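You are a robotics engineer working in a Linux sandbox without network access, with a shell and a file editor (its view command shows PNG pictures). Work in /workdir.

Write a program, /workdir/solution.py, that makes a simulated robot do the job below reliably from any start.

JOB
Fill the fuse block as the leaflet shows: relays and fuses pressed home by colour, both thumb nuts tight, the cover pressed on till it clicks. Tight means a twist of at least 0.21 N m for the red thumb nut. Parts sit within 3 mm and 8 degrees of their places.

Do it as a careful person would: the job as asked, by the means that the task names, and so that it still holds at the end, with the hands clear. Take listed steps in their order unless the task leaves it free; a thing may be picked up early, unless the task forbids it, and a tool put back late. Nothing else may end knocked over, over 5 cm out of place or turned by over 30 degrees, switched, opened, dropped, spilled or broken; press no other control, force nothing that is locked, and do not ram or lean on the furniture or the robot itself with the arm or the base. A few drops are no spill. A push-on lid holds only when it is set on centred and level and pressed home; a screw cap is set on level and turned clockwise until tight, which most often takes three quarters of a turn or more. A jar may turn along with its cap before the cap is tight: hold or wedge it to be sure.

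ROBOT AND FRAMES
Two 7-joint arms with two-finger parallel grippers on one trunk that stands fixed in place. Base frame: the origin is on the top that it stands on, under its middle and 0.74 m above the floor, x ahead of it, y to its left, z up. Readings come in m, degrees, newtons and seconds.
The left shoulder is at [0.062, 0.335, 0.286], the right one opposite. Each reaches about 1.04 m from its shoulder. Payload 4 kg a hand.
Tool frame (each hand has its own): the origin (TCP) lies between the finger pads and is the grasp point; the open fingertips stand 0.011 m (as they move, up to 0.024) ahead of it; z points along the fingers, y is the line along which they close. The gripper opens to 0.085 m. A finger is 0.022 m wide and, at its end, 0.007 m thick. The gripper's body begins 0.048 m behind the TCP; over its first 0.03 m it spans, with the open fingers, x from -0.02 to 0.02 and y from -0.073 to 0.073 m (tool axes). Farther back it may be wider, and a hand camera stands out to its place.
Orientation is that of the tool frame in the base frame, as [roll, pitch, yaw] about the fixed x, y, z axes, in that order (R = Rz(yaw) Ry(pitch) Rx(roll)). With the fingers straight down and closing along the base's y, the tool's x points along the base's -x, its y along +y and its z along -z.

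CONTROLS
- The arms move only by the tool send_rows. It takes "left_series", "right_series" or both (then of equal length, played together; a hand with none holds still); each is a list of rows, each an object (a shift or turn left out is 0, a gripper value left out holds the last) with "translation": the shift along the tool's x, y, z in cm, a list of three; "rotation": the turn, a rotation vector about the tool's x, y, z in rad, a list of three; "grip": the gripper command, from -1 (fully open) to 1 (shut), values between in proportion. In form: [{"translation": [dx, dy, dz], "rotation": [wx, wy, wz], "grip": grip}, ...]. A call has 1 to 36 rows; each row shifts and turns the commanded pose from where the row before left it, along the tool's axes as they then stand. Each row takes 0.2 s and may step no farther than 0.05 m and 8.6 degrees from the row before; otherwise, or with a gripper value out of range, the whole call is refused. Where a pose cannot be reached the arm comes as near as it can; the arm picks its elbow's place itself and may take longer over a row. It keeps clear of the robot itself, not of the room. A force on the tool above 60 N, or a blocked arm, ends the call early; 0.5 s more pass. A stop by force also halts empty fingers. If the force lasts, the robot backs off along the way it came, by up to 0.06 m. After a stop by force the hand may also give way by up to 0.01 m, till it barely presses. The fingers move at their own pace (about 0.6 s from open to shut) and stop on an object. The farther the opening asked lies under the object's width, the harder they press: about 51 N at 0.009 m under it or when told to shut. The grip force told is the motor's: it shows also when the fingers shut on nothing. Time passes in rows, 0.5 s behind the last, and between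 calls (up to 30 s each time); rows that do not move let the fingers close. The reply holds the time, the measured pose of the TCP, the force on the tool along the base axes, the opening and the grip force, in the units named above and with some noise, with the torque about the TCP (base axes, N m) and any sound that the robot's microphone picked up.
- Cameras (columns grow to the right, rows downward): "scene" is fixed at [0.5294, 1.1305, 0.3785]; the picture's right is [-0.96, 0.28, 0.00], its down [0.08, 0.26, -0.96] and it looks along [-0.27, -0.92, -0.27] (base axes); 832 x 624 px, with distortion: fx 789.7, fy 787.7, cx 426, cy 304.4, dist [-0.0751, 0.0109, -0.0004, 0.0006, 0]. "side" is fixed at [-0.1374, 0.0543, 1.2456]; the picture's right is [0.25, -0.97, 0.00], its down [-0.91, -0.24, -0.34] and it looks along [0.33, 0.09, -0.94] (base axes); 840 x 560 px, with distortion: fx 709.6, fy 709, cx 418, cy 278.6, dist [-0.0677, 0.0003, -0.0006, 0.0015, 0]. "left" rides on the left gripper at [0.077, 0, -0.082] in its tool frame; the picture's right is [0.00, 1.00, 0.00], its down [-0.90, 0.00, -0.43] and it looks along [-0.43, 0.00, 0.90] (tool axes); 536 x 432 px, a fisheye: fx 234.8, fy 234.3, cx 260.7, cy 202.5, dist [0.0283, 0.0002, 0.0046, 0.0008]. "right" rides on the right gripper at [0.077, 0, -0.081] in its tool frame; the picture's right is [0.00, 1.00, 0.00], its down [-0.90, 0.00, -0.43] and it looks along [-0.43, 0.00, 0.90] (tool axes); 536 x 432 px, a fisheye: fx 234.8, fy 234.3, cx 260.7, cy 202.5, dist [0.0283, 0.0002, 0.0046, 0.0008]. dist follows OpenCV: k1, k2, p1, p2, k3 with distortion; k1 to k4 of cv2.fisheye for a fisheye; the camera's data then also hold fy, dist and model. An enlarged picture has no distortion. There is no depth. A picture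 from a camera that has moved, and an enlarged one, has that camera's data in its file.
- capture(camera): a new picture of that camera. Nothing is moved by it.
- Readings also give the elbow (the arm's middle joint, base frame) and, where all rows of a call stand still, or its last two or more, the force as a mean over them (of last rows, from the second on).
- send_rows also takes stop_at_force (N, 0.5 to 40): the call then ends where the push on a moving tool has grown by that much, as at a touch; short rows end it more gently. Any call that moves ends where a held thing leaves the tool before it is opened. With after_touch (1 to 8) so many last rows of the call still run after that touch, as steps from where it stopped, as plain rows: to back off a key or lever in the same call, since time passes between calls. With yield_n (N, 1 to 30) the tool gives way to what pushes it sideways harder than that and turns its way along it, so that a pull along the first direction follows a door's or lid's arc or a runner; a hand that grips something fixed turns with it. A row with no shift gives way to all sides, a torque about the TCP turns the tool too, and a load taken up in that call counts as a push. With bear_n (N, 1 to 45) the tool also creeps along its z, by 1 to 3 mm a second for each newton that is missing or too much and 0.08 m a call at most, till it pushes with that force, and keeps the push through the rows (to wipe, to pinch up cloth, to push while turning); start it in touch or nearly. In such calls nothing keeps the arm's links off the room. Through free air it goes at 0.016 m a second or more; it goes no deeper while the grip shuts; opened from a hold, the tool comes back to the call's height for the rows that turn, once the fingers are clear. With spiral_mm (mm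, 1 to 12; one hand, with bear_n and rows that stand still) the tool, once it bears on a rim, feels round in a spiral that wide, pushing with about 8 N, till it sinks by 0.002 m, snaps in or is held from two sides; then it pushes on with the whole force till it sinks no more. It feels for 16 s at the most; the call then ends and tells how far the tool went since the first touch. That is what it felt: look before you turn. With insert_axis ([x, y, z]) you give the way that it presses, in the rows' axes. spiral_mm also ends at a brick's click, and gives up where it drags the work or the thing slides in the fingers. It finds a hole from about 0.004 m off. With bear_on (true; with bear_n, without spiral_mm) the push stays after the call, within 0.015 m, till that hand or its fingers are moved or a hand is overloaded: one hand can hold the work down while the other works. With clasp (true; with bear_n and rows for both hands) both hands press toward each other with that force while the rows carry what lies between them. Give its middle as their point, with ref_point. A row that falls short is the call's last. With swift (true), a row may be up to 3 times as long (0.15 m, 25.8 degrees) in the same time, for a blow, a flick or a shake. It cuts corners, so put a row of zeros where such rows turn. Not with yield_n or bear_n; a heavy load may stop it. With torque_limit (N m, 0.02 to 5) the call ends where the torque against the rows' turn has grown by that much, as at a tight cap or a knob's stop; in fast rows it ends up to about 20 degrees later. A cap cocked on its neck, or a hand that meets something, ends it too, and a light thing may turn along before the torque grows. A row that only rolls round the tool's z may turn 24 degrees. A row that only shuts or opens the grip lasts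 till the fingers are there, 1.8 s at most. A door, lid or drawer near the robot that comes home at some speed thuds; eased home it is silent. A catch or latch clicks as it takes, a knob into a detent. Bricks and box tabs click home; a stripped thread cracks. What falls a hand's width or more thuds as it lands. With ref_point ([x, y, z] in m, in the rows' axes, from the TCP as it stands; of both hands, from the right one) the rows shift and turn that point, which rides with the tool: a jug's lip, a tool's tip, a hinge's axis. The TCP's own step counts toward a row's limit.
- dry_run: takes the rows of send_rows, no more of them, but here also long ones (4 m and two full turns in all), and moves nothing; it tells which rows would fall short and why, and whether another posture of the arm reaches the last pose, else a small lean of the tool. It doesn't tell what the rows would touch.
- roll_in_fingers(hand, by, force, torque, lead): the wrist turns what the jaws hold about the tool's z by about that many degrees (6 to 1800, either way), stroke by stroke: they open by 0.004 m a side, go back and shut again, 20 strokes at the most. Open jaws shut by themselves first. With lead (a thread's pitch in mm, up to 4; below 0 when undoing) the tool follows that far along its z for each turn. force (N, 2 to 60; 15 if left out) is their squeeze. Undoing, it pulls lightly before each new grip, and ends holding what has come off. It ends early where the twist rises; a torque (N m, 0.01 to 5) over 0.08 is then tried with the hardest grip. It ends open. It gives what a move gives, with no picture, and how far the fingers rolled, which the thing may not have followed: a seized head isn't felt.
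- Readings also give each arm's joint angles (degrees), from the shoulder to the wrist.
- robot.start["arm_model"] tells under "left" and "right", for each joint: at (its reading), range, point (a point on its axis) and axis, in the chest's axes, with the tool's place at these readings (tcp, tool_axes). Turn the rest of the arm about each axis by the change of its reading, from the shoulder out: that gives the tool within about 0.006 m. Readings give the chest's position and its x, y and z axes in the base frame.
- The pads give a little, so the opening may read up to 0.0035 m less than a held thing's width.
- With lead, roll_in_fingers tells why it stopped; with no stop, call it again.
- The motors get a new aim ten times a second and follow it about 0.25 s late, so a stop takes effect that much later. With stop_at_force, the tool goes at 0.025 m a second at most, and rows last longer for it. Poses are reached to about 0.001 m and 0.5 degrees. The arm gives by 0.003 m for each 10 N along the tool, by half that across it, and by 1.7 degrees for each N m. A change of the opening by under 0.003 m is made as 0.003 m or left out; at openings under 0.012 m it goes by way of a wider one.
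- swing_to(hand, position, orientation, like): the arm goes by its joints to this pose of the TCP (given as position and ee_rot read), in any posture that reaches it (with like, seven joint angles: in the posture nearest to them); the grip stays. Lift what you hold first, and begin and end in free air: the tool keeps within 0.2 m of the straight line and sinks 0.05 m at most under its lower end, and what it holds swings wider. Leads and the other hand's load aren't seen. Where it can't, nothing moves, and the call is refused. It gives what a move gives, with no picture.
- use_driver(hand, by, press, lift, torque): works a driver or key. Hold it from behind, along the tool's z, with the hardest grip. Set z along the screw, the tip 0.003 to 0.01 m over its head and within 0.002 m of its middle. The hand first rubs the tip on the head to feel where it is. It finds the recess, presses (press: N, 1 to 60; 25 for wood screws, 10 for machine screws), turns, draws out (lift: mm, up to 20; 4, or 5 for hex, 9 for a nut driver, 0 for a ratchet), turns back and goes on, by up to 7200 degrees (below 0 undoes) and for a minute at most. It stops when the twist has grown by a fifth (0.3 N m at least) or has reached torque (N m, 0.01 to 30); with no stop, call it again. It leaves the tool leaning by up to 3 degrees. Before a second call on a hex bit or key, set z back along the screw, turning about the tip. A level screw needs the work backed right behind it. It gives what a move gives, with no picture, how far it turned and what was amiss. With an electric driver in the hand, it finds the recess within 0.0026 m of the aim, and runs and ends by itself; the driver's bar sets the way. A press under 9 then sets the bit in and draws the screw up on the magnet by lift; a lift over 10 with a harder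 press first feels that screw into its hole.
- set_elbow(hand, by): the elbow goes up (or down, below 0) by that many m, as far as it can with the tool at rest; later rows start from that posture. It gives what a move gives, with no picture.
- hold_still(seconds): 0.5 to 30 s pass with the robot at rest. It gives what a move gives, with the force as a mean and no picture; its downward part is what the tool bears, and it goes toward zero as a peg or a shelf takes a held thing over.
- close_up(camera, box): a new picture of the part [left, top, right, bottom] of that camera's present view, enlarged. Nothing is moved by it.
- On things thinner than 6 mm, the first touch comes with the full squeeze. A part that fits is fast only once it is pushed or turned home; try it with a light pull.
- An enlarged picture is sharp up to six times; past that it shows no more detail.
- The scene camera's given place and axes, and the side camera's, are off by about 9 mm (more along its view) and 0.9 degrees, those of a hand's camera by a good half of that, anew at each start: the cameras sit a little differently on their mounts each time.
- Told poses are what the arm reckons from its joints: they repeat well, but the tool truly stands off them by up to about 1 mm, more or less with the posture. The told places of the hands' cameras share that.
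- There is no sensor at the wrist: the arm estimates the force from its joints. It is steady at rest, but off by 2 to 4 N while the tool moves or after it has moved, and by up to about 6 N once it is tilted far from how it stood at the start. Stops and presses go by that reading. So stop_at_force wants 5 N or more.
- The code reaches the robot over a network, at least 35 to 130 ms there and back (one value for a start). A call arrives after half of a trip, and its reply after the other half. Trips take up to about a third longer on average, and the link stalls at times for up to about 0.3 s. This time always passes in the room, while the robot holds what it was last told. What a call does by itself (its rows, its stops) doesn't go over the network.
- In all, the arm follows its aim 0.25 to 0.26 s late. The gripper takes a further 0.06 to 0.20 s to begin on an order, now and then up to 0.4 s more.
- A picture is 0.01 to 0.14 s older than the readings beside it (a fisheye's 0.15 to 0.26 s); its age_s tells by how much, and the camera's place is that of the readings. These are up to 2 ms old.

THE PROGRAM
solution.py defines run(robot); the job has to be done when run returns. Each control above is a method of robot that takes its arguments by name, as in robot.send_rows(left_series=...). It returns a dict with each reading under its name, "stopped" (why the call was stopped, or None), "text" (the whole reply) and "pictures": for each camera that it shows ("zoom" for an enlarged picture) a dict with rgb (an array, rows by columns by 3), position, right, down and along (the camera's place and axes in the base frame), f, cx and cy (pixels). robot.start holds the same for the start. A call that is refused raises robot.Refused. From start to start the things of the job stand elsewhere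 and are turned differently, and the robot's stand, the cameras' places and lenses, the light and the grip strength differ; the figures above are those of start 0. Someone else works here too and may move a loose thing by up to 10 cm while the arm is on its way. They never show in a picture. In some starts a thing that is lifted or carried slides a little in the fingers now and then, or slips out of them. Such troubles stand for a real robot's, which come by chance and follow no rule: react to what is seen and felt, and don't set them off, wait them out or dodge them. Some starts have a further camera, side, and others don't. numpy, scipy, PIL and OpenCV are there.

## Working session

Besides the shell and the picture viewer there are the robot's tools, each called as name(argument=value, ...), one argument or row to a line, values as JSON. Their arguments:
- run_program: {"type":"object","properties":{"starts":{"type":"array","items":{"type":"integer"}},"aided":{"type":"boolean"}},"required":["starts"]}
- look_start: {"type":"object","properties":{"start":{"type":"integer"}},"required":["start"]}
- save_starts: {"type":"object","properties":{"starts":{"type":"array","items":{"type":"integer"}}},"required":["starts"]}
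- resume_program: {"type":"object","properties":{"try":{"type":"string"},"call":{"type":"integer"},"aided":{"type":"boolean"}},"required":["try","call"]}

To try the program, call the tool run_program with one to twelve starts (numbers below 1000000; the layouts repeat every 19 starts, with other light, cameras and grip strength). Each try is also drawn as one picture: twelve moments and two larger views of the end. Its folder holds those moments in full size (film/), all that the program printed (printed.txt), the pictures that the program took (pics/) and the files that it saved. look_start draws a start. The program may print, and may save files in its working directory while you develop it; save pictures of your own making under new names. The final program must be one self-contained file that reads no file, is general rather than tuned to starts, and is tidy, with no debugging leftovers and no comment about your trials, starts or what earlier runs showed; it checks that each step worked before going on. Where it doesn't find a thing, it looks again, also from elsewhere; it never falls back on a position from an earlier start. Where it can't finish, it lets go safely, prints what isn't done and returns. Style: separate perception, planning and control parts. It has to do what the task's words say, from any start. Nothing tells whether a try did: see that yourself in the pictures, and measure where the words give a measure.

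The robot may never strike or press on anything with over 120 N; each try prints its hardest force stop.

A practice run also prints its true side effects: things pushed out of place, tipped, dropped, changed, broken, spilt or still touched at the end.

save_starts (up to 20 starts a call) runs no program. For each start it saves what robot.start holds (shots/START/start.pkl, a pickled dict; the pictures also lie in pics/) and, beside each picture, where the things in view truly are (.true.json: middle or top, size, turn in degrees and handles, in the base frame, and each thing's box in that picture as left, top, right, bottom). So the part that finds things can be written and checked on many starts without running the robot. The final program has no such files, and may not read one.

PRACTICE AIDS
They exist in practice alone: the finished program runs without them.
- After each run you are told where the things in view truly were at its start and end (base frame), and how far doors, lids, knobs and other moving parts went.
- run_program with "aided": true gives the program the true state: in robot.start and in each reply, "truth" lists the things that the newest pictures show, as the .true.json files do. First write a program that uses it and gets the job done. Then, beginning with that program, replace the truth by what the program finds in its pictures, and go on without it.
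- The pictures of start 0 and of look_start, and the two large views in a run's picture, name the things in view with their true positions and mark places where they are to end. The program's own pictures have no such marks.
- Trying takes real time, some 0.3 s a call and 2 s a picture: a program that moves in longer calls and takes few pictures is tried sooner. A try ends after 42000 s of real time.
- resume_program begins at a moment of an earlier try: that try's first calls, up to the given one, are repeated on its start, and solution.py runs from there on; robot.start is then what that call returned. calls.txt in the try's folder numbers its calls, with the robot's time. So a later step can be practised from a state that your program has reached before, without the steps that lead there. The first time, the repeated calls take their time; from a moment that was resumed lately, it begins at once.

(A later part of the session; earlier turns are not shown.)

run_program(
  starts=[174,175,176,177,178,179,180,181],
  aided=true,
)

```text
start 174: the program ran to its end; ended at 1860 s after 988 calls; force stops 0; side effects: none; picture: runs/050_start174/film.png
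truly, at the start (base frame, m): main fuse middle [0.333, -0.156, 0.028], turned -90.0 degrees; black plug-in relay middle [0.383, -0.072, 0.025], turned -90.0 degrees; grey plug-in relay middle [0.417, 0.085, 0.014], turned 153.0 degrees; green plug-in relay middle [0.383, -0.12, 0.025], turned -90.0 degrees; black plug-in relay middle [0.383, -0.168, 0.025], turned -90.0 degrees; grey plug-in relay middle [0.383, -0.024, 0.025], turned -90.0 degrees; orange maxi fuse middle [0.325, -0.056, 0.023], turned -90.0 degrees; blue maxi fuse middle [0.325, 0.028, 0.023], turned -90.0 degrees; green maxi fuse middle [0.325, -0.098, 0.023], turned -90.0 degrees; red maxi fuse middle [0.325, -0.014, 0.023], turned -90.0 degrees; red blade fuse middle [0.269, -0.055, 0.021], turned -90.0 degrees; blue blade fuse middle [0.137, 0.128, 0.002], turned -174.0 degrees; beige blade fuse middle [0.09, -0.099, 0.002], turned 114.0 degrees; yellow blade fuse middle [0.131, 0.036, 0.002], turned 21.0 degrees; blue blade fuse middle [0.196, -0.113, 0.002], turned 176.0 degrees; green blade fuse middle [0.174, -0.018, 0.002], turned -175.0 degrees
truly, at the end (base frame, m): main fuse middle [0.277, 0.159, 0.045], turned -90.0 degrees; black plug-in relay middle [0.359, 0.336, 0.055], turned -90.0 degrees; grey plug-in relay middle [0.359, 0.144, 0.055], turned -90.0 degrees; green plug-in relay middle [0.359, 0.24, 0.055], turned -90.0 degrees; black plug-in relay middle [0.359, 0.192, 0.055], turned -90.0 degrees; grey plug-in relay middle [0.359, 0.288, 0.055], turned -90.0 degrees; orange maxi fuse middle [0.3, 0.343, 0.054], turned -90.0 degrees; blue maxi fuse middle [0.3, 0.304, 0.054], turned -90.0 degrees; green maxi fuse middle [0.3, 0.265, 0.054], turned -90.0 degrees; red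 maxi fuse middle [0.3, 0.226, 0.054], turned -90.0 degrees; red blade fuse middle [0.263, 0.349, 0.046], turned 90.0 degrees; blue blade fuse middle [0.281, 0.217, 0.036], turned 94.0 degrees; beige blade fuse middle [0.263, 0.297, 0.046], turned -90.0 degrees; yellow blade fuse middle [0.263, 0.271, 0.046], turned 90.0 degrees; blue blade fuse middle [0.263, 0.323, 0.047], turned 90.0 degrees; green blade fuse middle [0.263, 0.219, 0.046], turned 90.0 degrees
red maxi fuse (50 A): the red maxi fuse has slipped out of the right hand
red blade fuse (10 A): the red blade fuse has slipped out of the right hand
blue blade fuse (15 A): the blue blade fuse has slipped out of the right hand
beige blade fuse (5 A): the beige blade fuse has slipped out of the right hand
yellow blade fuse (20 A): the yellow blade fuse has slipped out of the right hand
blue blade fuse (15 A): the blue blade fuse has slipped out of the left hand
blue blade fuse (15 A): the fingers find no room at the part
blue blade fuse (15 A): the fingers find no room at the part
blue blade fuse (15 A): the fingers find no room at the part
blue blade fuse (15 A): the fingers find no room at the part
blue blade fuse (15 A): the fingers find no room at the part
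green blade fuse (30 A): the green blade fuse has slipped out of the right hand
blue blade fuse (15 A): the fingers find no room at the part
blue blade fuse (15 A): the fingers find no room at the part
blue blade fuse (15 A): the fingers find no room at the part
blue blade fuse (15 A): the fingers find no room at the part
blue blade fuse (15 A): the fingers find no room at the part
blue blade fuse (15 A): the fingers find no room at the part
Not done: red thumb nut (inner stud), red thumb nut (outer stud), blue blade fuse (15 A), black cover (top)

start 175: the program ran to its end; ended at 3002 s after 1518 calls; force stops 0; side effects: none; picture: runs/050_start175/film.png
truly, at the start (base frame, m): main fuse middle [0.333, -0.156, 0.028], turned -90.0 degrees; black plug-in relay middle [0.383, -0.072, 0.025], turned -90.0 degrees; grey plug-in relay middle [0.441, 0.036, 0.014], turned 104.0 degrees; green plug-in relay middle [0.509, -0.129, 0.014], turned -121.0 degrees; black plug-in relay middle [0.36, -0.227, 0.014], turned 163.0 degrees; grey plug-in relay middle [0.383, -0.024, 0.025], turned -90.0 degrees; orange maxi fuse middle [0.325, -0.056, 0.023], turned -90.0 degrees; blue maxi fuse middle [0.325, 0.028, 0.023], turned -90.0 degrees; green maxi fuse middle [0.325, -0.098, 0.023], turned -90.0 degrees; red maxi fuse middle [0.325, -0.014, 0.023], turned -90.0 degrees; red blade fuse middle [0.178, -0.039, 0.002], turned 165.0 degrees; blue blade fuse middle [0.269, 0.032, 0.021], turned -90.0 degrees; beige blade fuse middle [0.269, -0.113, 0.021], turned -90.0 degrees; yellow blade fuse middle [0.269, 0.003, 0.021], turned -90.0 degrees; blue blade fuse middle [0.095, -0.083, 0.002], turned -42.0 degrees; green blade fuse middle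 [0.269, -0.026, 0.021], turned -90.0 degrees
truly, at the end (base frame, m): main fuse middle [0.277, 0.159, 0.045], turned -90.0 degrees; black plug-in relay middle [0.359, 0.336, 0.055], turned -90.0 degrees; grey plug-in relay middle [0.359, 0.144, 0.055], turned -90.0 degrees; green plug-in relay middle [0.359, 0.24, 0.055], turned -90.0 degrees; black plug-in relay middle [0.359, 0.192, 0.055], turned -90.0 degrees; grey plug-in relay middle [0.359, 0.288, 0.055], turned -90.0 degrees; orange maxi fuse middle [0.3, 0.343, 0.054], turned 90.0 degrees; blue maxi fuse middle [0.3, 0.304, 0.054], turned -90.0 degrees; green maxi fuse middle [0.282, 0.214, 0.046], turned -176.0 degrees; red maxi fuse middle [0.3, 0.226, 0.054], turned 90.0 degrees; red blade fuse middle [0.263, 0.349, 0.046], turned 90.0 degrees; blue blade fuse middle [0.33, 0.186, 0.036], turned 180.0 degrees; beige blade fuse middle [0.263, 0.297, 0.046], turned -90.0 degrees; yellow blade fuse middle [0.263, 0.271, 0.046], turned -90.0 degrees; blue blade fuse middle [0.095, -0.083, 0.002], turned -42.0 degrees; green blade fuse middle [0.337, 0.215, 0.036], turned -56.0 degrees
ck relay (START): the right arm was stopped: stopped (right hand): the held thing left the tool; the commanded pose is now the measured one
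orange maxi fuse (40 A): the orange maxi fuse has slipped out of the right hand
green maxi fuse (30 A): the green maxi fuse has slipped out of the right hand
green maxi fuse (30 A): the right hand did not get through: stopped in row 4 (right hand): the force on the tool changed by as much as was asked; the commanded pose now lies on the row's line, as far along as the tool got
green maxi fuse (30 A): there is no way to drag the green maxi fuse clear
green maxi fuse (30 A): the part is not where it seemed to be
green maxi fuse (30 A): the fingers find no room at the part
green maxi fuse (30 A): the right arm finds no free way
red maxi fuse (50 A): the red maxi fuse has slipped out of the right hand
green maxi fuse (30 A): the fingers find no room at the part
green maxi fuse (30 A): the fingers find no room at the part
green maxi fuse (30 A): the fingers find no room at the part
green maxi fuse (30 A): the fingers find no room at the part
green maxi fuse (30 A): the fingers find no room at the part
green maxi fuse (30 A): the fingers find no room at the part
red blade fuse (10 A): the red blade fuse has slipped out of the right hand
blue blade fuse (15 A): the blue blade fuse has slipped out of the right hand
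blue blade fuse (15 A): the part is not where it seemed to be
blue blade fuse (15 A): the right hand did not get hold of the blue blade fuse
blue blade fuse (15 A): the right hand did not get hold of the blue blade fuse
blue blade fuse (15 A): the right hand did not get hold of the blue blade fuse
blue blade fuse (15 A): the right hand did not get hold of the blue blade fuse
blue blade fuse (15 A): the right hand did not get hold of the blue blade fuse
blue blade fuse (15 A): the right hand did not get hold of the blue blade fuse
blue blade fuse (15 A): the right hand did not get hold of the blue blade fuse
blue blade fuse (15 A): the right hand did not get hold of the blue blade fuse
blue blade fuse (15 A): the right hand did not get hold of the blue blade fuse
blue blade fuse (15 A): the right hand did not get hold of the blue blade fuse
green blade fuse (30 A): the green blade fuse has slipped out of the right hand
green blade fuse (30 A): the fingers find no room at the part
green blade fuse (30 A): the fingers find no room at the part
green blade fuse (30 A): the fingers find no room at the part
ABORT too long

start 176: the program ran to its end; ended at 3000 s after 1585 calls; force stops 0; side effects: none; picture: runs/050_start176/film.png
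truly, at the start (base frame, m): main fuse middle [0.333, -0.156, 0.028], turned -90.0 degrees; black plug-in relay middle [0.383, -0.072, 0.025], turned -90.0 degrees; grey plug-in relay middle [0.448, 0.075, 0.014], turned 85.0 degrees; green plug-in relay middle [0.383, -0.12, 0.025], turned -90.0 degrees; black plug-in relay middle [0.425, -0.263, 0.014], turned -25.0 degrees; grey plug-in relay middle [0.383, -0.024, 0.025], turned -90.0 degrees; orange maxi fuse middle [0.325, -0.056, 0.023], turned -90.0 degrees; blue maxi fuse middle [0.325, 0.028, 0.023], turned -90.0 degrees; green maxi fuse middle [0.325, -0.098, 0.023], turned -90.0 degrees; red maxi fuse middle [0.325, -0.014, 0.023], turned -90.0 degrees; red blade fuse middle [0.269, -0.055, 0.021], turned -90.0 degrees; blue blade fuse middle [0.158, 0.082, 0.002], turned -34.0 degrees; beige blade fuse middle [0.161, -0.079, 0.002], turned -142.0 degrees; yellow blade fuse middle [0.298, -0.028, 0.021], turned -78.0 degrees; blue blade fuse middle [0.269, -0.084, 0.021], turned -90.0 degrees; green blade fuse middle [0.269, -0.026, 0.021], turned -90.0 degrees
truly, at the end (base frame, m): main fuse middle [0.277, 0.159, 0.045], turned -90.0 degrees; black plug-in relay middle [0.359, 0.192, 0.055], turned -90.0 degrees; grey plug-in relay middle [0.359, 0.144, 0.055], turned -91.0 degrees; green plug-in relay middle [0.359, 0.24, 0.055], turned -90.0 degrees; black plug-in relay middle [0.359, 0.336, 0.055], turned -90.0 degrees; grey plug-in relay middle [0.359, 0.288, 0.055], turned -90.0 degrees; orange maxi fuse middle [0.3, 0.343, 0.054], turned 90.0 degrees; blue maxi fuse middle [0.3, 0.304, 0.054], turned 90.0 degrees; green maxi fuse middle [0.3, 0.265, 0.054], turned -90.0 degrees; red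 maxi fuse middle [0.3, 0.226, 0.054], turned 90.0 degrees; red blade fuse middle [0.263, 0.349, 0.046], turned 90.0 degrees; blue blade fuse middle [0.263, 0.245, 0.047], turned 90.0 degrees; beige blade fuse middle [0.263, 0.297, 0.046], turned -90.0 degrees; yellow blade fuse middle [0.277, 0.323, 0.043], turned -87.0 degrees; blue blade fuse middle [0.263, 0.323, 0.046], turned -90.0 degrees; green blade fuse middle [0.283, 0.206, 0.036], turned -19.0 degrees
black relay (MAIN): the left arm was stopped: stopped (left hand): the held thing left the tool; the commanded pose is now the measured one
grey relay (SPARK): the grey relay has slipped out of the left hand
grey relay (SPARK): no such part is to be seen
orange maxi fuse (40 A): the orange maxi fuse has slipped out of the right hand
blue maxi fuse (60 A): the blue maxi fuse has slipped out of the right hand
red maxi fuse (50 A): the red maxi fuse has slipped out of the right hand
red blade fuse (10 A): the red blade fuse has slipped out of the right hand
red blade fuse (10 A): the left hand did not get hold of the red blade fuse
blue blade fuse (15 A): the blue blade fuse has slipped out of the right hand
beige blade fuse (5 A): the beige blade fuse has slipped out of the right hand
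yellow blade fuse (20 A): the yellow blade fuse has slipped out of the right hand
yellow blade fuse (20 A): the part is not where it seemed to be
yellow blade fuse (20 A): no such part is to be seen
green blade fuse (30 A): the green blade fuse has slipped out of the right hand
green blade fuse (30 A): the fingers find no room at the part
green blade fuse (30 A): the fingers find no room at the part
green blade fuse (30 A): the fingers find no room at the part
green blade fuse (30 A): the fingers find no room at the part
green blade fuse (30 A): the fingers find no room at the part
ABORT too long

start 177: the program ran to its end; ended at 789 s after 406 calls; force stops 0; side effects: fb relay3 is still touched; picture: runs/050_start177/film.png
truly, at the start (base frame, m): main fuse middle [0.283, -0.206, 0.028], turned -90.0 degrees; black plug-in relay middle [0.333, -0.122, 0.025], turned -90.0 degrees; grey plug-in relay middle [0.396, -0.037, 0.014], turned -56.0 degrees; green plug-in relay middle [0.333, -0.17, 0.025], turned -90.0 degrees; black plug-in relay middle [0.39, -0.269, 0.014], turned 165.0 degrees; grey plug-in relay middle [0.333, -0.074, 0.025], turned -90.0 degrees; orange maxi fuse middle [0.275, -0.106, 0.023], turned -90.0 degrees; blue maxi fuse middle [0.305, 0.037, 0.004], turned -27.0 degrees; green maxi fuse middle [0.275, -0.148, 0.023], turned -90.0 degrees; red maxi fuse middle [0.275, -0.064, 0.023], turned -90.0 degrees; red blade fuse middle [0.087, 0.003, 0.002], turned -30.0 degrees; blue blade fuse middle [0.125, 0.055, 0.002], turned 124.0 degrees; beige blade fuse middle [-0.001, -0.087, 0.002], turned 8.0 degrees; yellow blade fuse middle [0.125, 0.155, 0.002], turned -56.0 degrees; blue blade fuse middle [0.153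, -0.043, 0.002], turned -162.0 degrees; green blade fuse middle [0.219, -0.076, 0.021], turned -90.0 degrees
truly, at the end (base frame, m): main fuse middle [0.227, 0.109, 0.045], turned -90.0 degrees; black plug-in relay middle [0.276, 0.277, 0.053], turned -109.0 degrees; grey plug-in relay middle [0.309, 0.238, 0.055], turned -90.0 degrees; green plug-in relay middle [0.293, 0.219, 0.128], turned -97.0 degrees; black plug-in relay middle [0.309, 0.286, 0.055], turned -90.0 degrees; grey plug-in relay middle [0.149, 0.232, 0.014], turned -164.0 degrees; orange maxi fuse middle [0.275, -0.106, 0.023], turned -90.0 degrees; blue maxi fuse middle [0.305, 0.037, 0.004], turned -27.0 degrees; green maxi fuse middle [0.275, -0.148, 0.023], turned -90.0 degrees; red maxi fuse middle [0.275, -0.064, 0.023], turned -90.0 degrees; red blade fuse middle [0.087, 0.003, 0.002], turned -30.0 degrees; blue blade fuse middle [0.125, 0.055, 0.002], turned 124.0 degrees; beige blade fuse middle [-0.001, -0.087, 0.002], turned 8.0 degrees; yellow blade fuse middle [0.125, 0.155, 0.002], turned -56.0 degrees; blue blade fuse middle [0.153, -0.043, 0.002], turned -162.0 degrees; green blade fuse middle [0.219, -0.076, 0.021], turned -90.0 degrees
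AN): the part is not where it seemed to be
green relay (FAN): the part is not where it seemed to be
green relay (FAN): there is no place to set the green relay down
green relay (FAN): there is no place to set the green relay down
green relay (FAN): there is no place to set the green relay down
green relay (FAN): there is no place to set the green relay down
green relay (FAN): there is no place to set the green relay down
green relay (FAN): there is no place to set the green relay down
green relay (FAN): there is no place to set the green relay down
green relay (FAN): there is no place to set the green relay down
green relay (FAN): there is no place to set the green relay down
black relay (START): there is no place to set the green relay down
black relay (START): there is no place to set the green relay down
black relay (START): there is no place to set the green relay down
black relay (START): there is no place to set the green relay down
black relay (START): there is no place to set the green relay down
black relay (START): there is no place to set the green relay down
black relay (START): there is no place to set the green relay down
black relay (START): there is no place to set the green relay down
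black relay (START): there is no place to set the green relay down
black relay (START): there is no place to set the green relay down
black relay (START): there is no place to set the green relay down
black relay (START): there is no place to set the green relay down
grey relay (SPARK): there is no place to set the green relay down
grey relay (SPARK): there is no place to set the green relay down
grey relay (SPARK): there is no place to set the green relay down
grey relay (SPARK): there is no place to set the green relay down
grey relay (SPARK): there is no place to set the green relay down
grey relay (SPARK): there is no place to set the green relay down
grey relay (SPARK): there is no place to set the green relay down
grey relay (SPARK): there is no place to set the green relay down
grey relay (SPARK): there is no place to set the green relay down
grey relay (SPARK): there is no place to set the green relay down
grey relay (SPARK): there is no place to set the green relay down
grey relay (SPARK): there is no place to set the green relay down
green relay (FAN): there is no place to set the green relay down
green relay (FAN): there is no place to set the green relay down
green relay (FAN): there is no place to set the green relay down
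ABORT too many setbacks

start 178: the program ran to its end; ended at 974 s after 547 calls; force stops 0; side effects: fb maxi3 is still touched; picture: runs/050_start178/film.png
truly, at the start (base frame, m): main fuse middle [0.333, -0.156, 0.028], turned -90.0 degrees; black plug-in relay middle [0.383, -0.072, 0.025], turned -90.0 degrees; grey plug-in relay middle [0.383, 0.024, 0.025], turned -90.0 degrees; green plug-in relay middle [0.383, -0.12, 0.025], turned -90.0 degrees; black plug-in relay middle [0.484, -0.158, 0.014], turned -45.0 degrees; grey plug-in relay middle [0.481, 0.026, 0.014], turned -50.0 degrees; orange maxi fuse middle [0.325, -0.056, 0.023], turned -90.0 degrees; blue maxi fuse middle [0.325, 0.028, 0.023], turned -90.0 degrees; green maxi fuse middle [0.325, -0.098, 0.023], turned -90.0 degrees; red maxi fuse middle [0.325, -0.014, 0.023], turned -90.0 degrees; red blade fuse middle [0.126, -0.038, 0.002], turned 103.0 degrees; blue blade fuse middle [0.15, 0.091, 0.002], turned -31.0 degrees; beige blade fuse middle [0.103, -0.095, 0.002], turned 23.0 degrees; yellow blade fuse middle [0.099, 0.082, 0.002], turned 51.0 degrees; blue blade fuse middle [0.078, -0.029, 0.002], turned 78.0 degrees; green blade fuse middle [0.269, -0.026, 0.021], turned -90.0 degrees
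truly, at the end (base frame, m): main fuse middle [0.277, 0.159, 0.045], turned -90.0 degrees; black plug-in relay middle [0.359, 0.336, 0.055], turned -90.0 degrees; grey plug-in relay middle [0.359, 0.288, 0.055], turned -90.0 degrees; green plug-in relay middle [0.359, 0.24, 0.055], turned -91.0 degrees; black plug-in relay middle [0.359, 0.192, 0.055], turned -90.0 degrees; grey plug-in relay middle [0.359, 0.144, 0.055], turned -91.0 degrees; orange maxi fuse middle [0.283, 0.326, 0.046], turned -97.0 degrees; blue maxi fuse middle [0.283, 0.287, 0.046], turned 179.0 degrees; green maxi fuse middle [0.3, 0.206, 0.125], turned 14.0 degrees; red maxi fuse middle [0.325, -0.014, 0.023], turned -90.0 degrees; red blade fuse middle [0.126, -0.038, 0.002], turned 103.0 degrees; blue blade fuse middle [0.15, 0.091, 0.002], turned -31.0 degrees; beige blade fuse middle [0.103, -0.095, 0.002], turned 23.0 degrees; yellow blade fuse middle [0.099, 0.082, 0.002], turned 51.0 degrees; blue blade fuse middle [0.078, -0.029, 0.002], turned 78.0 degrees; green blade fuse middle [0.269, -0.026, 0.021], turned -90.0 degrees
r hand can get at the seat
blue maxi fuse (60 A): neither hand can get at the seat
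blue maxi fuse (60 A): neither hand can get at the seat
blue maxi fuse (60 A): neither hand can get at the seat
green maxi fuse (30 A): the green maxi fuse has slipped out of the right hand
green maxi fuse (30 A): there is no place to set the green maxi fuse down
green maxi fuse (30 A): there is no place to set the green maxi fuse down
green maxi fuse (30 A): there is no place to set the green maxi fuse down
green maxi fuse (30 A): there is no place to set the green maxi fuse down
green maxi fuse (30 A): there is no place to set the green maxi fuse down
green maxi fuse (30 A): there is no place to set the green maxi fuse down
green maxi fuse (30 A): there is no place to set the green maxi fuse down
green maxi fuse (30 A): there is no place to set the green maxi fuse down
green maxi fuse (30 A): there is no place to set the green maxi fuse down
green maxi fuse (30 A): there is no place to set the green maxi fuse down
green maxi fuse (30 A): there is no place to set the green maxi fuse down
red maxi fuse (50 A): there is no place to set the green maxi fuse down
red maxi fuse (50 A): there is no place to set the green maxi fuse down
red maxi fuse (50 A): there is no place to set the green maxi fuse down
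red maxi fuse (50 A): there is no place to set the green maxi fuse down
red maxi fuse (50 A): there is no place to set the green maxi fuse down
red maxi fuse (50 A): there is no place to set the green maxi fuse down
red maxi fuse (50 A): there is no place to set the green maxi fuse down
red maxi fuse (50 A): there is no place to set the green maxi fuse down
red maxi fuse (50 A): there is no place to set the green maxi fuse down
red maxi fuse (50 A): there is no place to set the green maxi fuse down
red maxi fuse (50 A): there is no place to set the green maxi fuse down
red maxi fuse (50 A): there is no place to set the green maxi fuse down
orange maxi fuse (40 A): there is no place to set the green maxi fuse down
orange maxi fuse (40 A): there is no place to set the green maxi fuse down
orange maxi fuse (40 A): there is no place to set the green maxi fuse down
orange maxi fuse (40 A): there is no place to set the green maxi fuse down
orange maxi fuse (40 A): there is no place to set the green maxi fuse down
orange maxi fuse (40 A): there is no place to set the green maxi fuse down
orange maxi fuse (40 A): there is no place to set the green maxi fuse down
ABORT too many setbacks

start 179: the program ran to its end; ended at 1538 s after 835 calls; force stops 0; side effects: fb maxi3 is still touched; picture: runs/050_start179/film.png
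truly, at the start (base frame, m): main fuse middle [0.333, -0.156, 0.028], turned -90.0 degrees; black plug-in relay middle [0.516, -0.068, 0.014], turned 172.0 degrees; grey plug-in relay middle [0.393, 0.084, 0.014], turned 170.0 degrees; green plug-in relay middle [0.549, -0.011, 0.014], turned -177.0 degrees; black plug-in relay middle [0.37, -0.25, 0.014], turned 122.0 degrees; grey plug-in relay middle [0.453, 0.02, 0.014], turned 115.0 degrees; orange maxi fuse middle [0.325, -0.056, 0.023], turned -90.0 degrees; blue maxi fuse middle [0.324, 0.082, 0.004], turned 149.0 degrees; green maxi fuse middle [0.325, -0.098, 0.023], turned -90.0 degrees; red maxi fuse middle [0.325, -0.014, 0.023], turned -90.0 degrees; red blade fuse middle [0.269, -0.055, 0.021], turned -90.0 degrees; blue blade fuse middle [0.255, 0.091, 0.002], turned -141.0 degrees; beige blade fuse middle [0.269, -0.113, 0.021], turned -90.0 degrees; yellow blade fuse middle [0.182, 0.102, 0.002], turned -95.0 degrees; blue blade fuse middle [0.269, -0.084, 0.021], turned -90.0 degrees; green blade fuse middle [0.221, -0.068, 0.002], turned -30.0 degrees
truly, at the end (base frame, m): main fuse middle [0.277, 0.159, 0.045], turned -90.0 degrees; black plug-in relay middle [0.359, 0.336, 0.055], turned -89.0 degrees; grey plug-in relay middle [0.359, 0.144, 0.055], turned -89.0 degrees; green plug-in relay middle [0.359, 0.24, 0.055], turned -90.0 degrees; black plug-in relay middle [0.359, 0.192, 0.055], turned -90.0 degrees; grey plug-in relay middle [0.359, 0.288, 0.055], turned -90.0 degrees; orange maxi fuse middle [0.3, 0.343, 0.054], turned -90.0 degrees; blue maxi fuse middle [0.3, 0.304, 0.054], turned -90.0 degrees; green maxi fuse middle [0.322, 0.145, 0.106], turned 0.0 degrees; red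 maxi fuse middle [0.325, -0.014, 0.023], turned -90.0 degrees; red blade fuse middle [0.269, -0.055, 0.021], turned -90.0 degrees; blue blade fuse middle [0.272, 0.091, 0.002], turned -147.0 degrees; beige blade fuse middle [0.269, -0.113, 0.021], turned -90.0 degrees; yellow blade fuse middle [0.182, 0.102, 0.002], turned -95.0 degrees; blue blade fuse middle [0.269, -0.084, 0.021], turned -90.0 degrees; green blade fuse middle [0.221, -0.068, 0.002], turned -30.0 degrees
(30 A): there is no place to set the green maxi fuse down
green maxi fuse (30 A): there is no place to set the green maxi fuse down
green maxi fuse (30 A): there is no place to set the green maxi fuse down
green maxi fuse (30 A): there is no place to set the green maxi fuse down
green maxi fuse (30 A): there is no place to set the green maxi fuse down
green maxi fuse (30 A): there is no place to set the green maxi fuse down
green maxi fuse (30 A): there is no place to set the green maxi fuse down
green maxi fuse (30 A): there is no place to set the green maxi fuse down
green maxi fuse (30 A): there is no place to set the green maxi fuse down
green maxi fuse (30 A): there is no place to set the green maxi fuse down
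green maxi fuse (30 A): there is no place to set the green maxi fuse down
red maxi fuse (50 A): there is no place to set the green maxi fuse down
red maxi fuse (50 A): there is no place to set the green maxi fuse down
red maxi fuse (50 A): there is no place to set the green maxi fuse down
red maxi fuse (50 A): there is no place to set the green maxi fuse down
red maxi fuse (50 A): there is no place to set the green maxi fuse down
red maxi fuse (50 A): there is no place to set the green maxi fuse down
red maxi fuse (50 A): there is no place to set the green maxi fuse down
red maxi fuse (50 A): there is no place to set the green maxi fuse down
red maxi fuse (50 A): there is no place to set the green maxi fuse down
red maxi fuse (50 A): there is no place to set the green maxi fuse down
red maxi fuse (50 A): there is no place to set the green maxi fuse down
red maxi fuse (50 A): there is no place to set the green maxi fuse down
green maxi fuse (30 A): there is no place to set the green maxi fuse down
green maxi fuse (30 A): there is no place to set the green maxi fuse down
green maxi fuse (30 A): there is no place to set the green maxi fuse down
green maxi fuse (30 A): there is no place to set the green maxi fuse down
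green maxi fuse (30 A): there is no place to set the green maxi fuse down
green maxi fuse (30 A): there is no place to set the green maxi fuse down
green maxi fuse (30 A): there is no place to set the green maxi fuse down
green maxi fuse (30 A): there is no place to set the green maxi fuse down
green maxi fuse (30 A): there is no place to set the green maxi fuse down
green maxi fuse (30 A): there is no place to set the green maxi fuse down
green maxi fuse (30 A): there is no place to set the green maxi fuse down
ABORT too many setbacks

start 180: the program ran to its end; ended at 2020 s after 1024 calls; force stops 1, the hardest at 60 N; side effects: none; picture: runs/050_start180/film.png
truly, at the start (base frame, m): main fuse middle [0.202, -0.174, 0.028], turned -85.0 degrees; black plug-in relay middle [0.464, -0.072, 0.014], turned 99.0 degrees; grey plug-in relay middle [0.359, 0.023, 0.014], turned -167.0 degrees; green plug-in relay middle [0.375, -0.137, 0.014], turned 111.0 degrees; black plug-in relay middle [0.289, -0.268, 0.014], turned -137.0 degrees; grey plug-in relay middle [0.292, -0.055, 0.014], turned -158.0 degrees; orange maxi fuse middle [0.186, -0.075, 0.023], turned -85.0 degrees; blue maxi fuse middle [0.332, 0.09, 0.004], turned -21.0 degrees; green maxi fuse middle [0.189, -0.117, 0.023], turned -85.0 degrees; red maxi fuse middle [0.182, -0.034, 0.023], turned -85.0 degrees; red blade fuse middle [0.13, -0.079, 0.021], turned -85.0 degrees; blue blade fuse middle [0.199, 0.086, 0.002], turned 24.0 degrees; beige blade fuse middle [0.135, -0.137, 0.021], turned -85.0 degrees; yellow blade fuse middle [0.125, -0.022, 0.021], turned -85.0 degrees; blue blade fuse middle [0.132, -0.108, 0.021], turned -85.0 degrees; green blade fuse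 middle [0.127, -0.05, 0.021], turned -85.0 degrees
truly, at the end (base frame, m): main fuse middle [0.177, 0.158, 0.045], turned -90.0 degrees; black plug-in relay middle [0.259, 0.336, 0.055], turned -90.0 degrees; grey plug-in relay middle [0.259, 0.288, 0.055], turned -90.0 degrees; green plug-in relay middle [0.259, 0.24, 0.055], turned -90.0 degrees; black plug-in relay middle [0.259, 0.192, 0.055], turned -90.0 degrees; grey plug-in relay middle [0.259, 0.144, 0.055], turned -90.0 degrees; orange maxi fuse middle [0.2, 0.343, 0.054], turned 90.0 degrees; blue maxi fuse middle [0.2, 0.304, 0.054], turned 90.0 degrees; green maxi fuse middle [0.2, 0.265, 0.055], turned 90.0 degrees; red maxi fuse middle [0.2, 0.226, 0.054], turned -90.0 degrees; red blade fuse middle [0.163, 0.349, 0.046], turned -90.0 degrees; blue blade fuse middle [0.163, 0.245, 0.046], turned 90.0 degrees; beige blade fuse middle [0.163, 0.297, 0.047], turned 90.0 degrees; yellow blade fuse middle [0.163, 0.271, 0.046], turned -90.0 degrees; blue blade fuse middle [0.163, 0.323, 0.046], turned 90.0 degrees; green blade fuse middle [0.163, 0.219, 0.046], turned 90.0 degrees
orange maxi fuse (40 A): the orange maxi fuse has slipped out of the right hand
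green maxi fuse (30 A): the green maxi fuse has slipped out of the right hand
red blade fuse (10 A): the red blade fuse has slipped out of the left hand
blue blade fuse (15 A): the blue blade fuse has slipped out of the right hand
green blade fuse (30 A): the green blade fuse has slipped out of the right hand
Not done: red thumb nut (inner stud), red thumb nut (outer stud), black cover (top)

start 181: the program ran to its end; ended at 1780 s after 927 calls; force stops 0; side effects: fb blade6 is still touched; picture: runs/050_start181/film.png
truly, at the start (base frame, m): main fuse middle [0.345, -0.176, 0.028], turned -95.0 degrees; black plug-in relay middle [0.402, -0.097, 0.025], turned -95.0 degrees; grey plug-in relay middle [0.426, 0.09, 0.014], turned -61.0 degrees; green plug-in relay middle [0.398, -0.144, 0.025], turned -95.0 degrees; black plug-in relay middle [0.394, -0.192, 0.025], turned -95.0 degrees; grey plug-in relay middle [0.406, -0.049, 0.025], turned -95.0 degrees; orange maxi fuse middle [0.345, -0.076, 0.023], turned -95.0 degrees; blue maxi fuse middle [0.222, 0.209, 0.004], turned -167.0 degrees; green maxi fuse middle [0.342, -0.118, 0.023], turned -95.0 degrees; red maxi fuse middle [0.349, -0.034, 0.023], turned -95.0 degrees; red blade fuse middle [0.13, 0.004, 0.002], turned -43.0 degrees; blue blade fuse middle [0.172, 0.094, 0.002], turned 169.0 degrees; beige blade fuse middle [0.105, -0.052, 0.002], turned 160.0 degrees; yellow blade fuse middle [0.141, 0.214, 0.002], turned 6.0 degrees; blue blade fuse middle [0.287, -0.099, 0.021], turned -95.0 degrees; green blade fuse middle [0.164, -0.052, 0.002], turned 163.0 degrees
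truly, at the end (base frame, m): main fuse middle [0.277, 0.158, 0.045], turned -90.0 degrees; black plug-in relay middle [0.359, 0.336, 0.055], turned -90.0 degrees; grey plug-in relay middle [0.359, 0.144, 0.055], turned -90.0 degrees; green plug-in relay middle [0.359, 0.24, 0.055], turned -90.0 degrees; black plug-in relay middle [0.359, 0.192, 0.055], turned -90.0 degrees; grey plug-in relay middle [0.359, 0.288, 0.055], turned -90.0 degrees; orange maxi fuse middle [0.3, 0.343, 0.054], turned -90.0 degrees; blue maxi fuse middle [0.3, 0.304, 0.054], turned 90.0 degrees; green maxi fuse middle [0.3, 0.265, 0.054], turned 90.0 degrees; red maxi fuse middle [0.3, 0.226, 0.054], turned 90.0 degrees; red blade fuse middle [0.263, 0.349, 0.046], turned 90.0 degrees; blue blade fuse middle [0.263, 0.245, 0.046], turned -90.0 degrees; beige blade fuse middle [0.183, 0.012, 0.002], turned -60.0 degrees; yellow blade fuse middle [0.263, 0.271, 0.047], turned 90.0 degrees; blue blade fuse middle [0.263, 0.323, 0.046], turned -90.0 degrees; green blade fuse middle [0.282, 0.297, 0.112], turned -180.0 degrees
the right hand did not get hold of the green blade fuse
green blade fuse (30 A): there is no place to set the green blade fuse down
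green blade fuse (30 A): there is no place to set the green blade fuse down
green blade fuse (30 A): there is no place to set the green blade fuse down
green blade fuse (30 A): there is no place to set the green blade fuse down
green blade fuse (30 A): there is no place to set the green blade fuse down
green blade fuse (30 A): there is no place to set the green blade fuse down
green blade fuse (30 A): there is no place to set the green blade fuse down
green blade fuse (30 A): there is no place to set the green blade fuse down
green blade fuse (30 A): there is no place to set the green blade fuse down
green blade fuse (30 A): there is no place to set the green blade fuse down
beige blade fuse (5 A): there is no place to set the green blade fuse down
beige blade fuse (5 A): there is no place to set the green blade fuse down
beige blade fuse (5 A): there is no place to set the green blade fuse down
beige blade fuse (5 A): there is no place to set the green blade fuse down
beige blade fuse (5 A): there is no place to set the green blade fuse down
beige blade fuse (5 A): there is no place to set the green blade fuse down
beige blade fuse (5 A): there is no place to set the green blade fuse down
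beige blade fuse (5 A): there is no place to set the green blade fuse down
beige blade fuse (5 A): there is no place to set the green blade fuse down
beige blade fuse (5 A): there is no place to set the green blade fuse down
beige blade fuse (5 A): there is no place to set the green blade fuse down
beige blade fuse (5 A): there is no place to set the green blade fuse down
green blade fuse (30 A): there is no place to set the green blade fuse down
green blade fuse (30 A): there is no place to set the green blade fuse down
green blade fuse (30 A): there is no place to set the green blade fuse down
green blade fuse (30 A): there is no place to set the green blade fuse down
green blade fuse (30 A): there is no place to set the green blade fuse down
green blade fuse (30 A): there is no place to set the green blade fuse down
green blade fuse (30 A): there is no place to set the green blade fuse down
green blade fuse (30 A): there is no place to set the green blade fuse down
green blade fuse (30 A): there is no place to set the green blade fuse down
green blade fuse (30 A): there is no place to set the green blade fuse down
ABORT too many setbacks
```

```bash
cd /workdir; for r in 177 178; do echo == $r; ./lg 050_start$r 170 'press |send_rows|snapshot|no place|held|lowered|line_up|look_at|measure_load' | awk 'NR>2' | head -40; done
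```

```text
== 177
#71 t150 v22 pick_for == teal main fuse (125 A): left fit at [ 0.283 -0.206  0.028] q0.94 up 1.00 lean 0 gripcost 0.3 
#83 t174 v24 shut left w 17.1 for 16.6
#93 t189 v26 pick_for == black relay (MAIN): right fit at [ 0.333 -0.122  0.03 ] q0.90 up 1.00 lean 0 gripcost 0.2 
#103 t204 v28 shut right w 27.9 for 28.0
#108 t219 v28 DROP black relay (MAIN) [0.284 0.279 0.106]
#111 t224 v28 PRINT black relay (MAIN): the black relay has slipped out of the right hand
#238 t444 v70 pick_for == black relay (MAIN): left pass at [ 0.395 -0.27   0.014] q0.85 up -0.00 lean 0 gripcost 0.1 
#249 t464 v72 shut left w 27.9 for 28.0
#264 t505 v76 shut right w 27.9 for 28.0
#284 t540 v78 pick_for == grey relay (FUEL): right fit at [ 0.333 -0.074  0.03 ] q0.85 up 1.00 lean 0 gripcost 0.2 
#293 t554 v80 shut right w 27.9 for 28.0
#296 t564 v80 DROP grey relay (FUEL) [0.237 0.266 0.106]
#299 t568 v80 PRINT grey relay (FUEL): the grey relay has slipped out of the right hand
#305 t575 v82 pick_for == grey relay (FUEL): left pass at [ 0.393 -0.032  0.014] q0.84 up 0.00 lean 0 gripcost 0.1 
#317 t599 v84 shut left w 27.9 for 28.0
#330 t621 v88 shut right w 27.9 for 28.0
#350 t655 v90 pick_for == green relay (FAN): right fit at [ 0.333 -0.17   0.03 ] q0.73 up 1.00 lean 0 gripcost 0.2 
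#359 t669 v92 shut right w 27.9 for 28.0
#362 t677 v92 DROP green relay (FAN) [0.268 0.202 0.105]
#365 t682 v92 PRINT green relay (FAN): the green relay has slipped out of the right hand
#371 t688 v94 pick_for == green relay (FAN): right move at [0.299 0.207 0.048] q0.66 up -0.00 lean 15 gripcost 3.0 cpu 7.0
#375 t705 v95 PRINT green relay (FAN): the part is not where it seemed to be
#378 t712 v96 pick_for == green relay (FAN): left move at [0.294 0.191 0.052] q0.69 up 0.09 lean 30 gripcost 5.6 cpu 2.4
#384 t727 v97 PRINT green relay (FAN): the part is not where it seemed to be
#390 t737 v99 pick_for == green relay (FAN): right move at [0.296 0.204 0.048] q0.77 up -0.01 lean 15 gripcost 3.0 cpu 7.0
#396 t762 v100 pick_for == green relay (FAN): right move at [0.296 0.201 0.06 ] q0.88 up -0.02 lean 15 gripcost 3.0 cpu 5.3
#405 t786 v102 shut right w 24.9 for 25.0
#406 t788 v102 ABORT too many setbacks
#406 t788 v102 END real 1192 cpu 310
== 178
#69 t130 v22 pick_for == teal main fuse (125 A): left fit at [ 0.333 -0.157  0.029] q0.95 up 1.00 lean 10 gripcost 4.5 
#75 t148 v23 pick_for == teal main fuse (125 A): left fit at [ 0.333 -0.157  0.029] q0.92 up 1.00 lean 20 gripcost 7.2 
#84 t159 v25 shut left w 16.7 for 16.6
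#94 t174 v27 pick_for == black relay (MAIN): left fit at [ 0.382 -0.073  0.03 ] q0.91 up 1.00 lean 0 gripcost 0.2 
#103 t186 v29 shut left w 27.9 for 28.0
#119 t208 v31 pick_for == grey relay (FUEL): left fit at [0.382 0.023 0.03 ] q0.73 up 1.00 lean 0 gripcost 0.2 
#128 t221 v33 shut left w 27.9 for 28.0
#144 t243 v35 pick_for == green relay (FAN): left fit at [ 0.382 -0.12   0.03 ] q0.91 up 1.00 lean 0 gripcost 0.2 
#153 t256 v37 shut left w 27.9 for 28.0
#169 t278 v39 pick_for == black relay (START): right pass at [ 0.479 -0.154  0.014] q0.79 up -0.01 lean 0 gripcost 0.1 cpu 2.1
#178 t293 v41 shut right w 27.9 for 28.0
#191 t314 v45 shut left w 27.9 for 28.0
#210 t342 v47 pick_for == grey relay (SPARK): right pass at [0.477 0.028 0.014] q0.86 up -0.01 lean 0 gripcost 0.1 cpu 2.2
#219 t356 v49 shut right w 27.9 for 28.0
#232 t377 v53 shut left w 27.9 for 28.0
#250 t403 v55 pick_for == orange maxi fuse (40 A): right fit at [ 0.324 -0.055  0.029] q0.86 up 1.00 lean 10 gripcost 3.6 
#259 t417 v57 shut right w 8.7 for 8.9
#265 t431 v57 DROP orange maxi fuse (40 A) [0.28  0.325 0.106]
#268 t436 v57 PRINT orange maxi fuse (40 A): the orange maxi fuse has slipped out of the right hand
#309 t503 v70 pick_for == orange maxi fuse (40 A): right fit at [0.291 0.32  0.059] q0.72 up 0.96 lean 24 gripcost 3.6 
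#315 t533 v71 PRINT orange maxi fuse (40 A): the part is not where it seemed to be
#321 t542 v73 pick_for == orange maxi fuse (40 A): right fit at [0.282 0.325 0.057] q0.59 up 1.00 lean 10 gripcost 3.6 
#326 t552 v74 PRINT orange maxi fuse (40 A): the part is not where it seemed to be
#467 t775 v121 PRINT orange maxi fuse (40 A): no such part is to be seen
#467 t775 v121 pick_for == blue maxi fuse (60 A): right fit at [0.325 0.027 0.029] q0.83 up 1.00 lean 0 gripcost 0.2 
#476 t793 v123 shut right w 8.7 for 8.9
#480 t802 v123 DROP blue maxi fuse (60 A) [0.295 0.305 0.105]
#483 t806 v123 PRINT blue maxi fuse (60 A): the blue maxi fuse has slipped out of the right hand
#489 t814 v125 pick_for == blue maxi fuse (60 A): right fish at [0.28  0.294 0.038] q0.59 up 0.00 lean 0 gripcost 0.7 cpu 22.1
#498 t890 v127 PRINT blue maxi fuse (60 A): the fingers find no room at the part
#501 t896 v128 PRINT blue maxi fuse (60 A): neither hand can get at the seat
#504 t898 v129 PRINT blue maxi fuse (60 A): neither hand can get at the seat
#507 t901 v130 PRINT blue maxi fuse (60 A): neither hand can get at the seat
#510 t904 v131 PRINT blue maxi fuse (60 A): neither hand can get at the seat
#513 t907 v132 pick_for == green maxi fuse (30 A): right fit at [ 0.324 -0.098  0.029] q0.87 up 1.00 lean 0 gripcost 0.2 
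#525 t929 v134 shut right w 8.7 for 8.9
#528 t937 v134 DROP green maxi fuse (30 A) [0.32  0.242 0.106]
#531 t942 v134 PRINT green maxi fuse (30 A): the green maxi fuse has slipped out of the right hand
#537 t948 v136 pick_for == green maxi fuse (30 A): right fish at [0.318 0.203 0.038] q0.65 up 0.00 lean 0 gripcost 2.3 cpu 9.7
#546 t972 v138 shut right w 8.4 for 42.0
```

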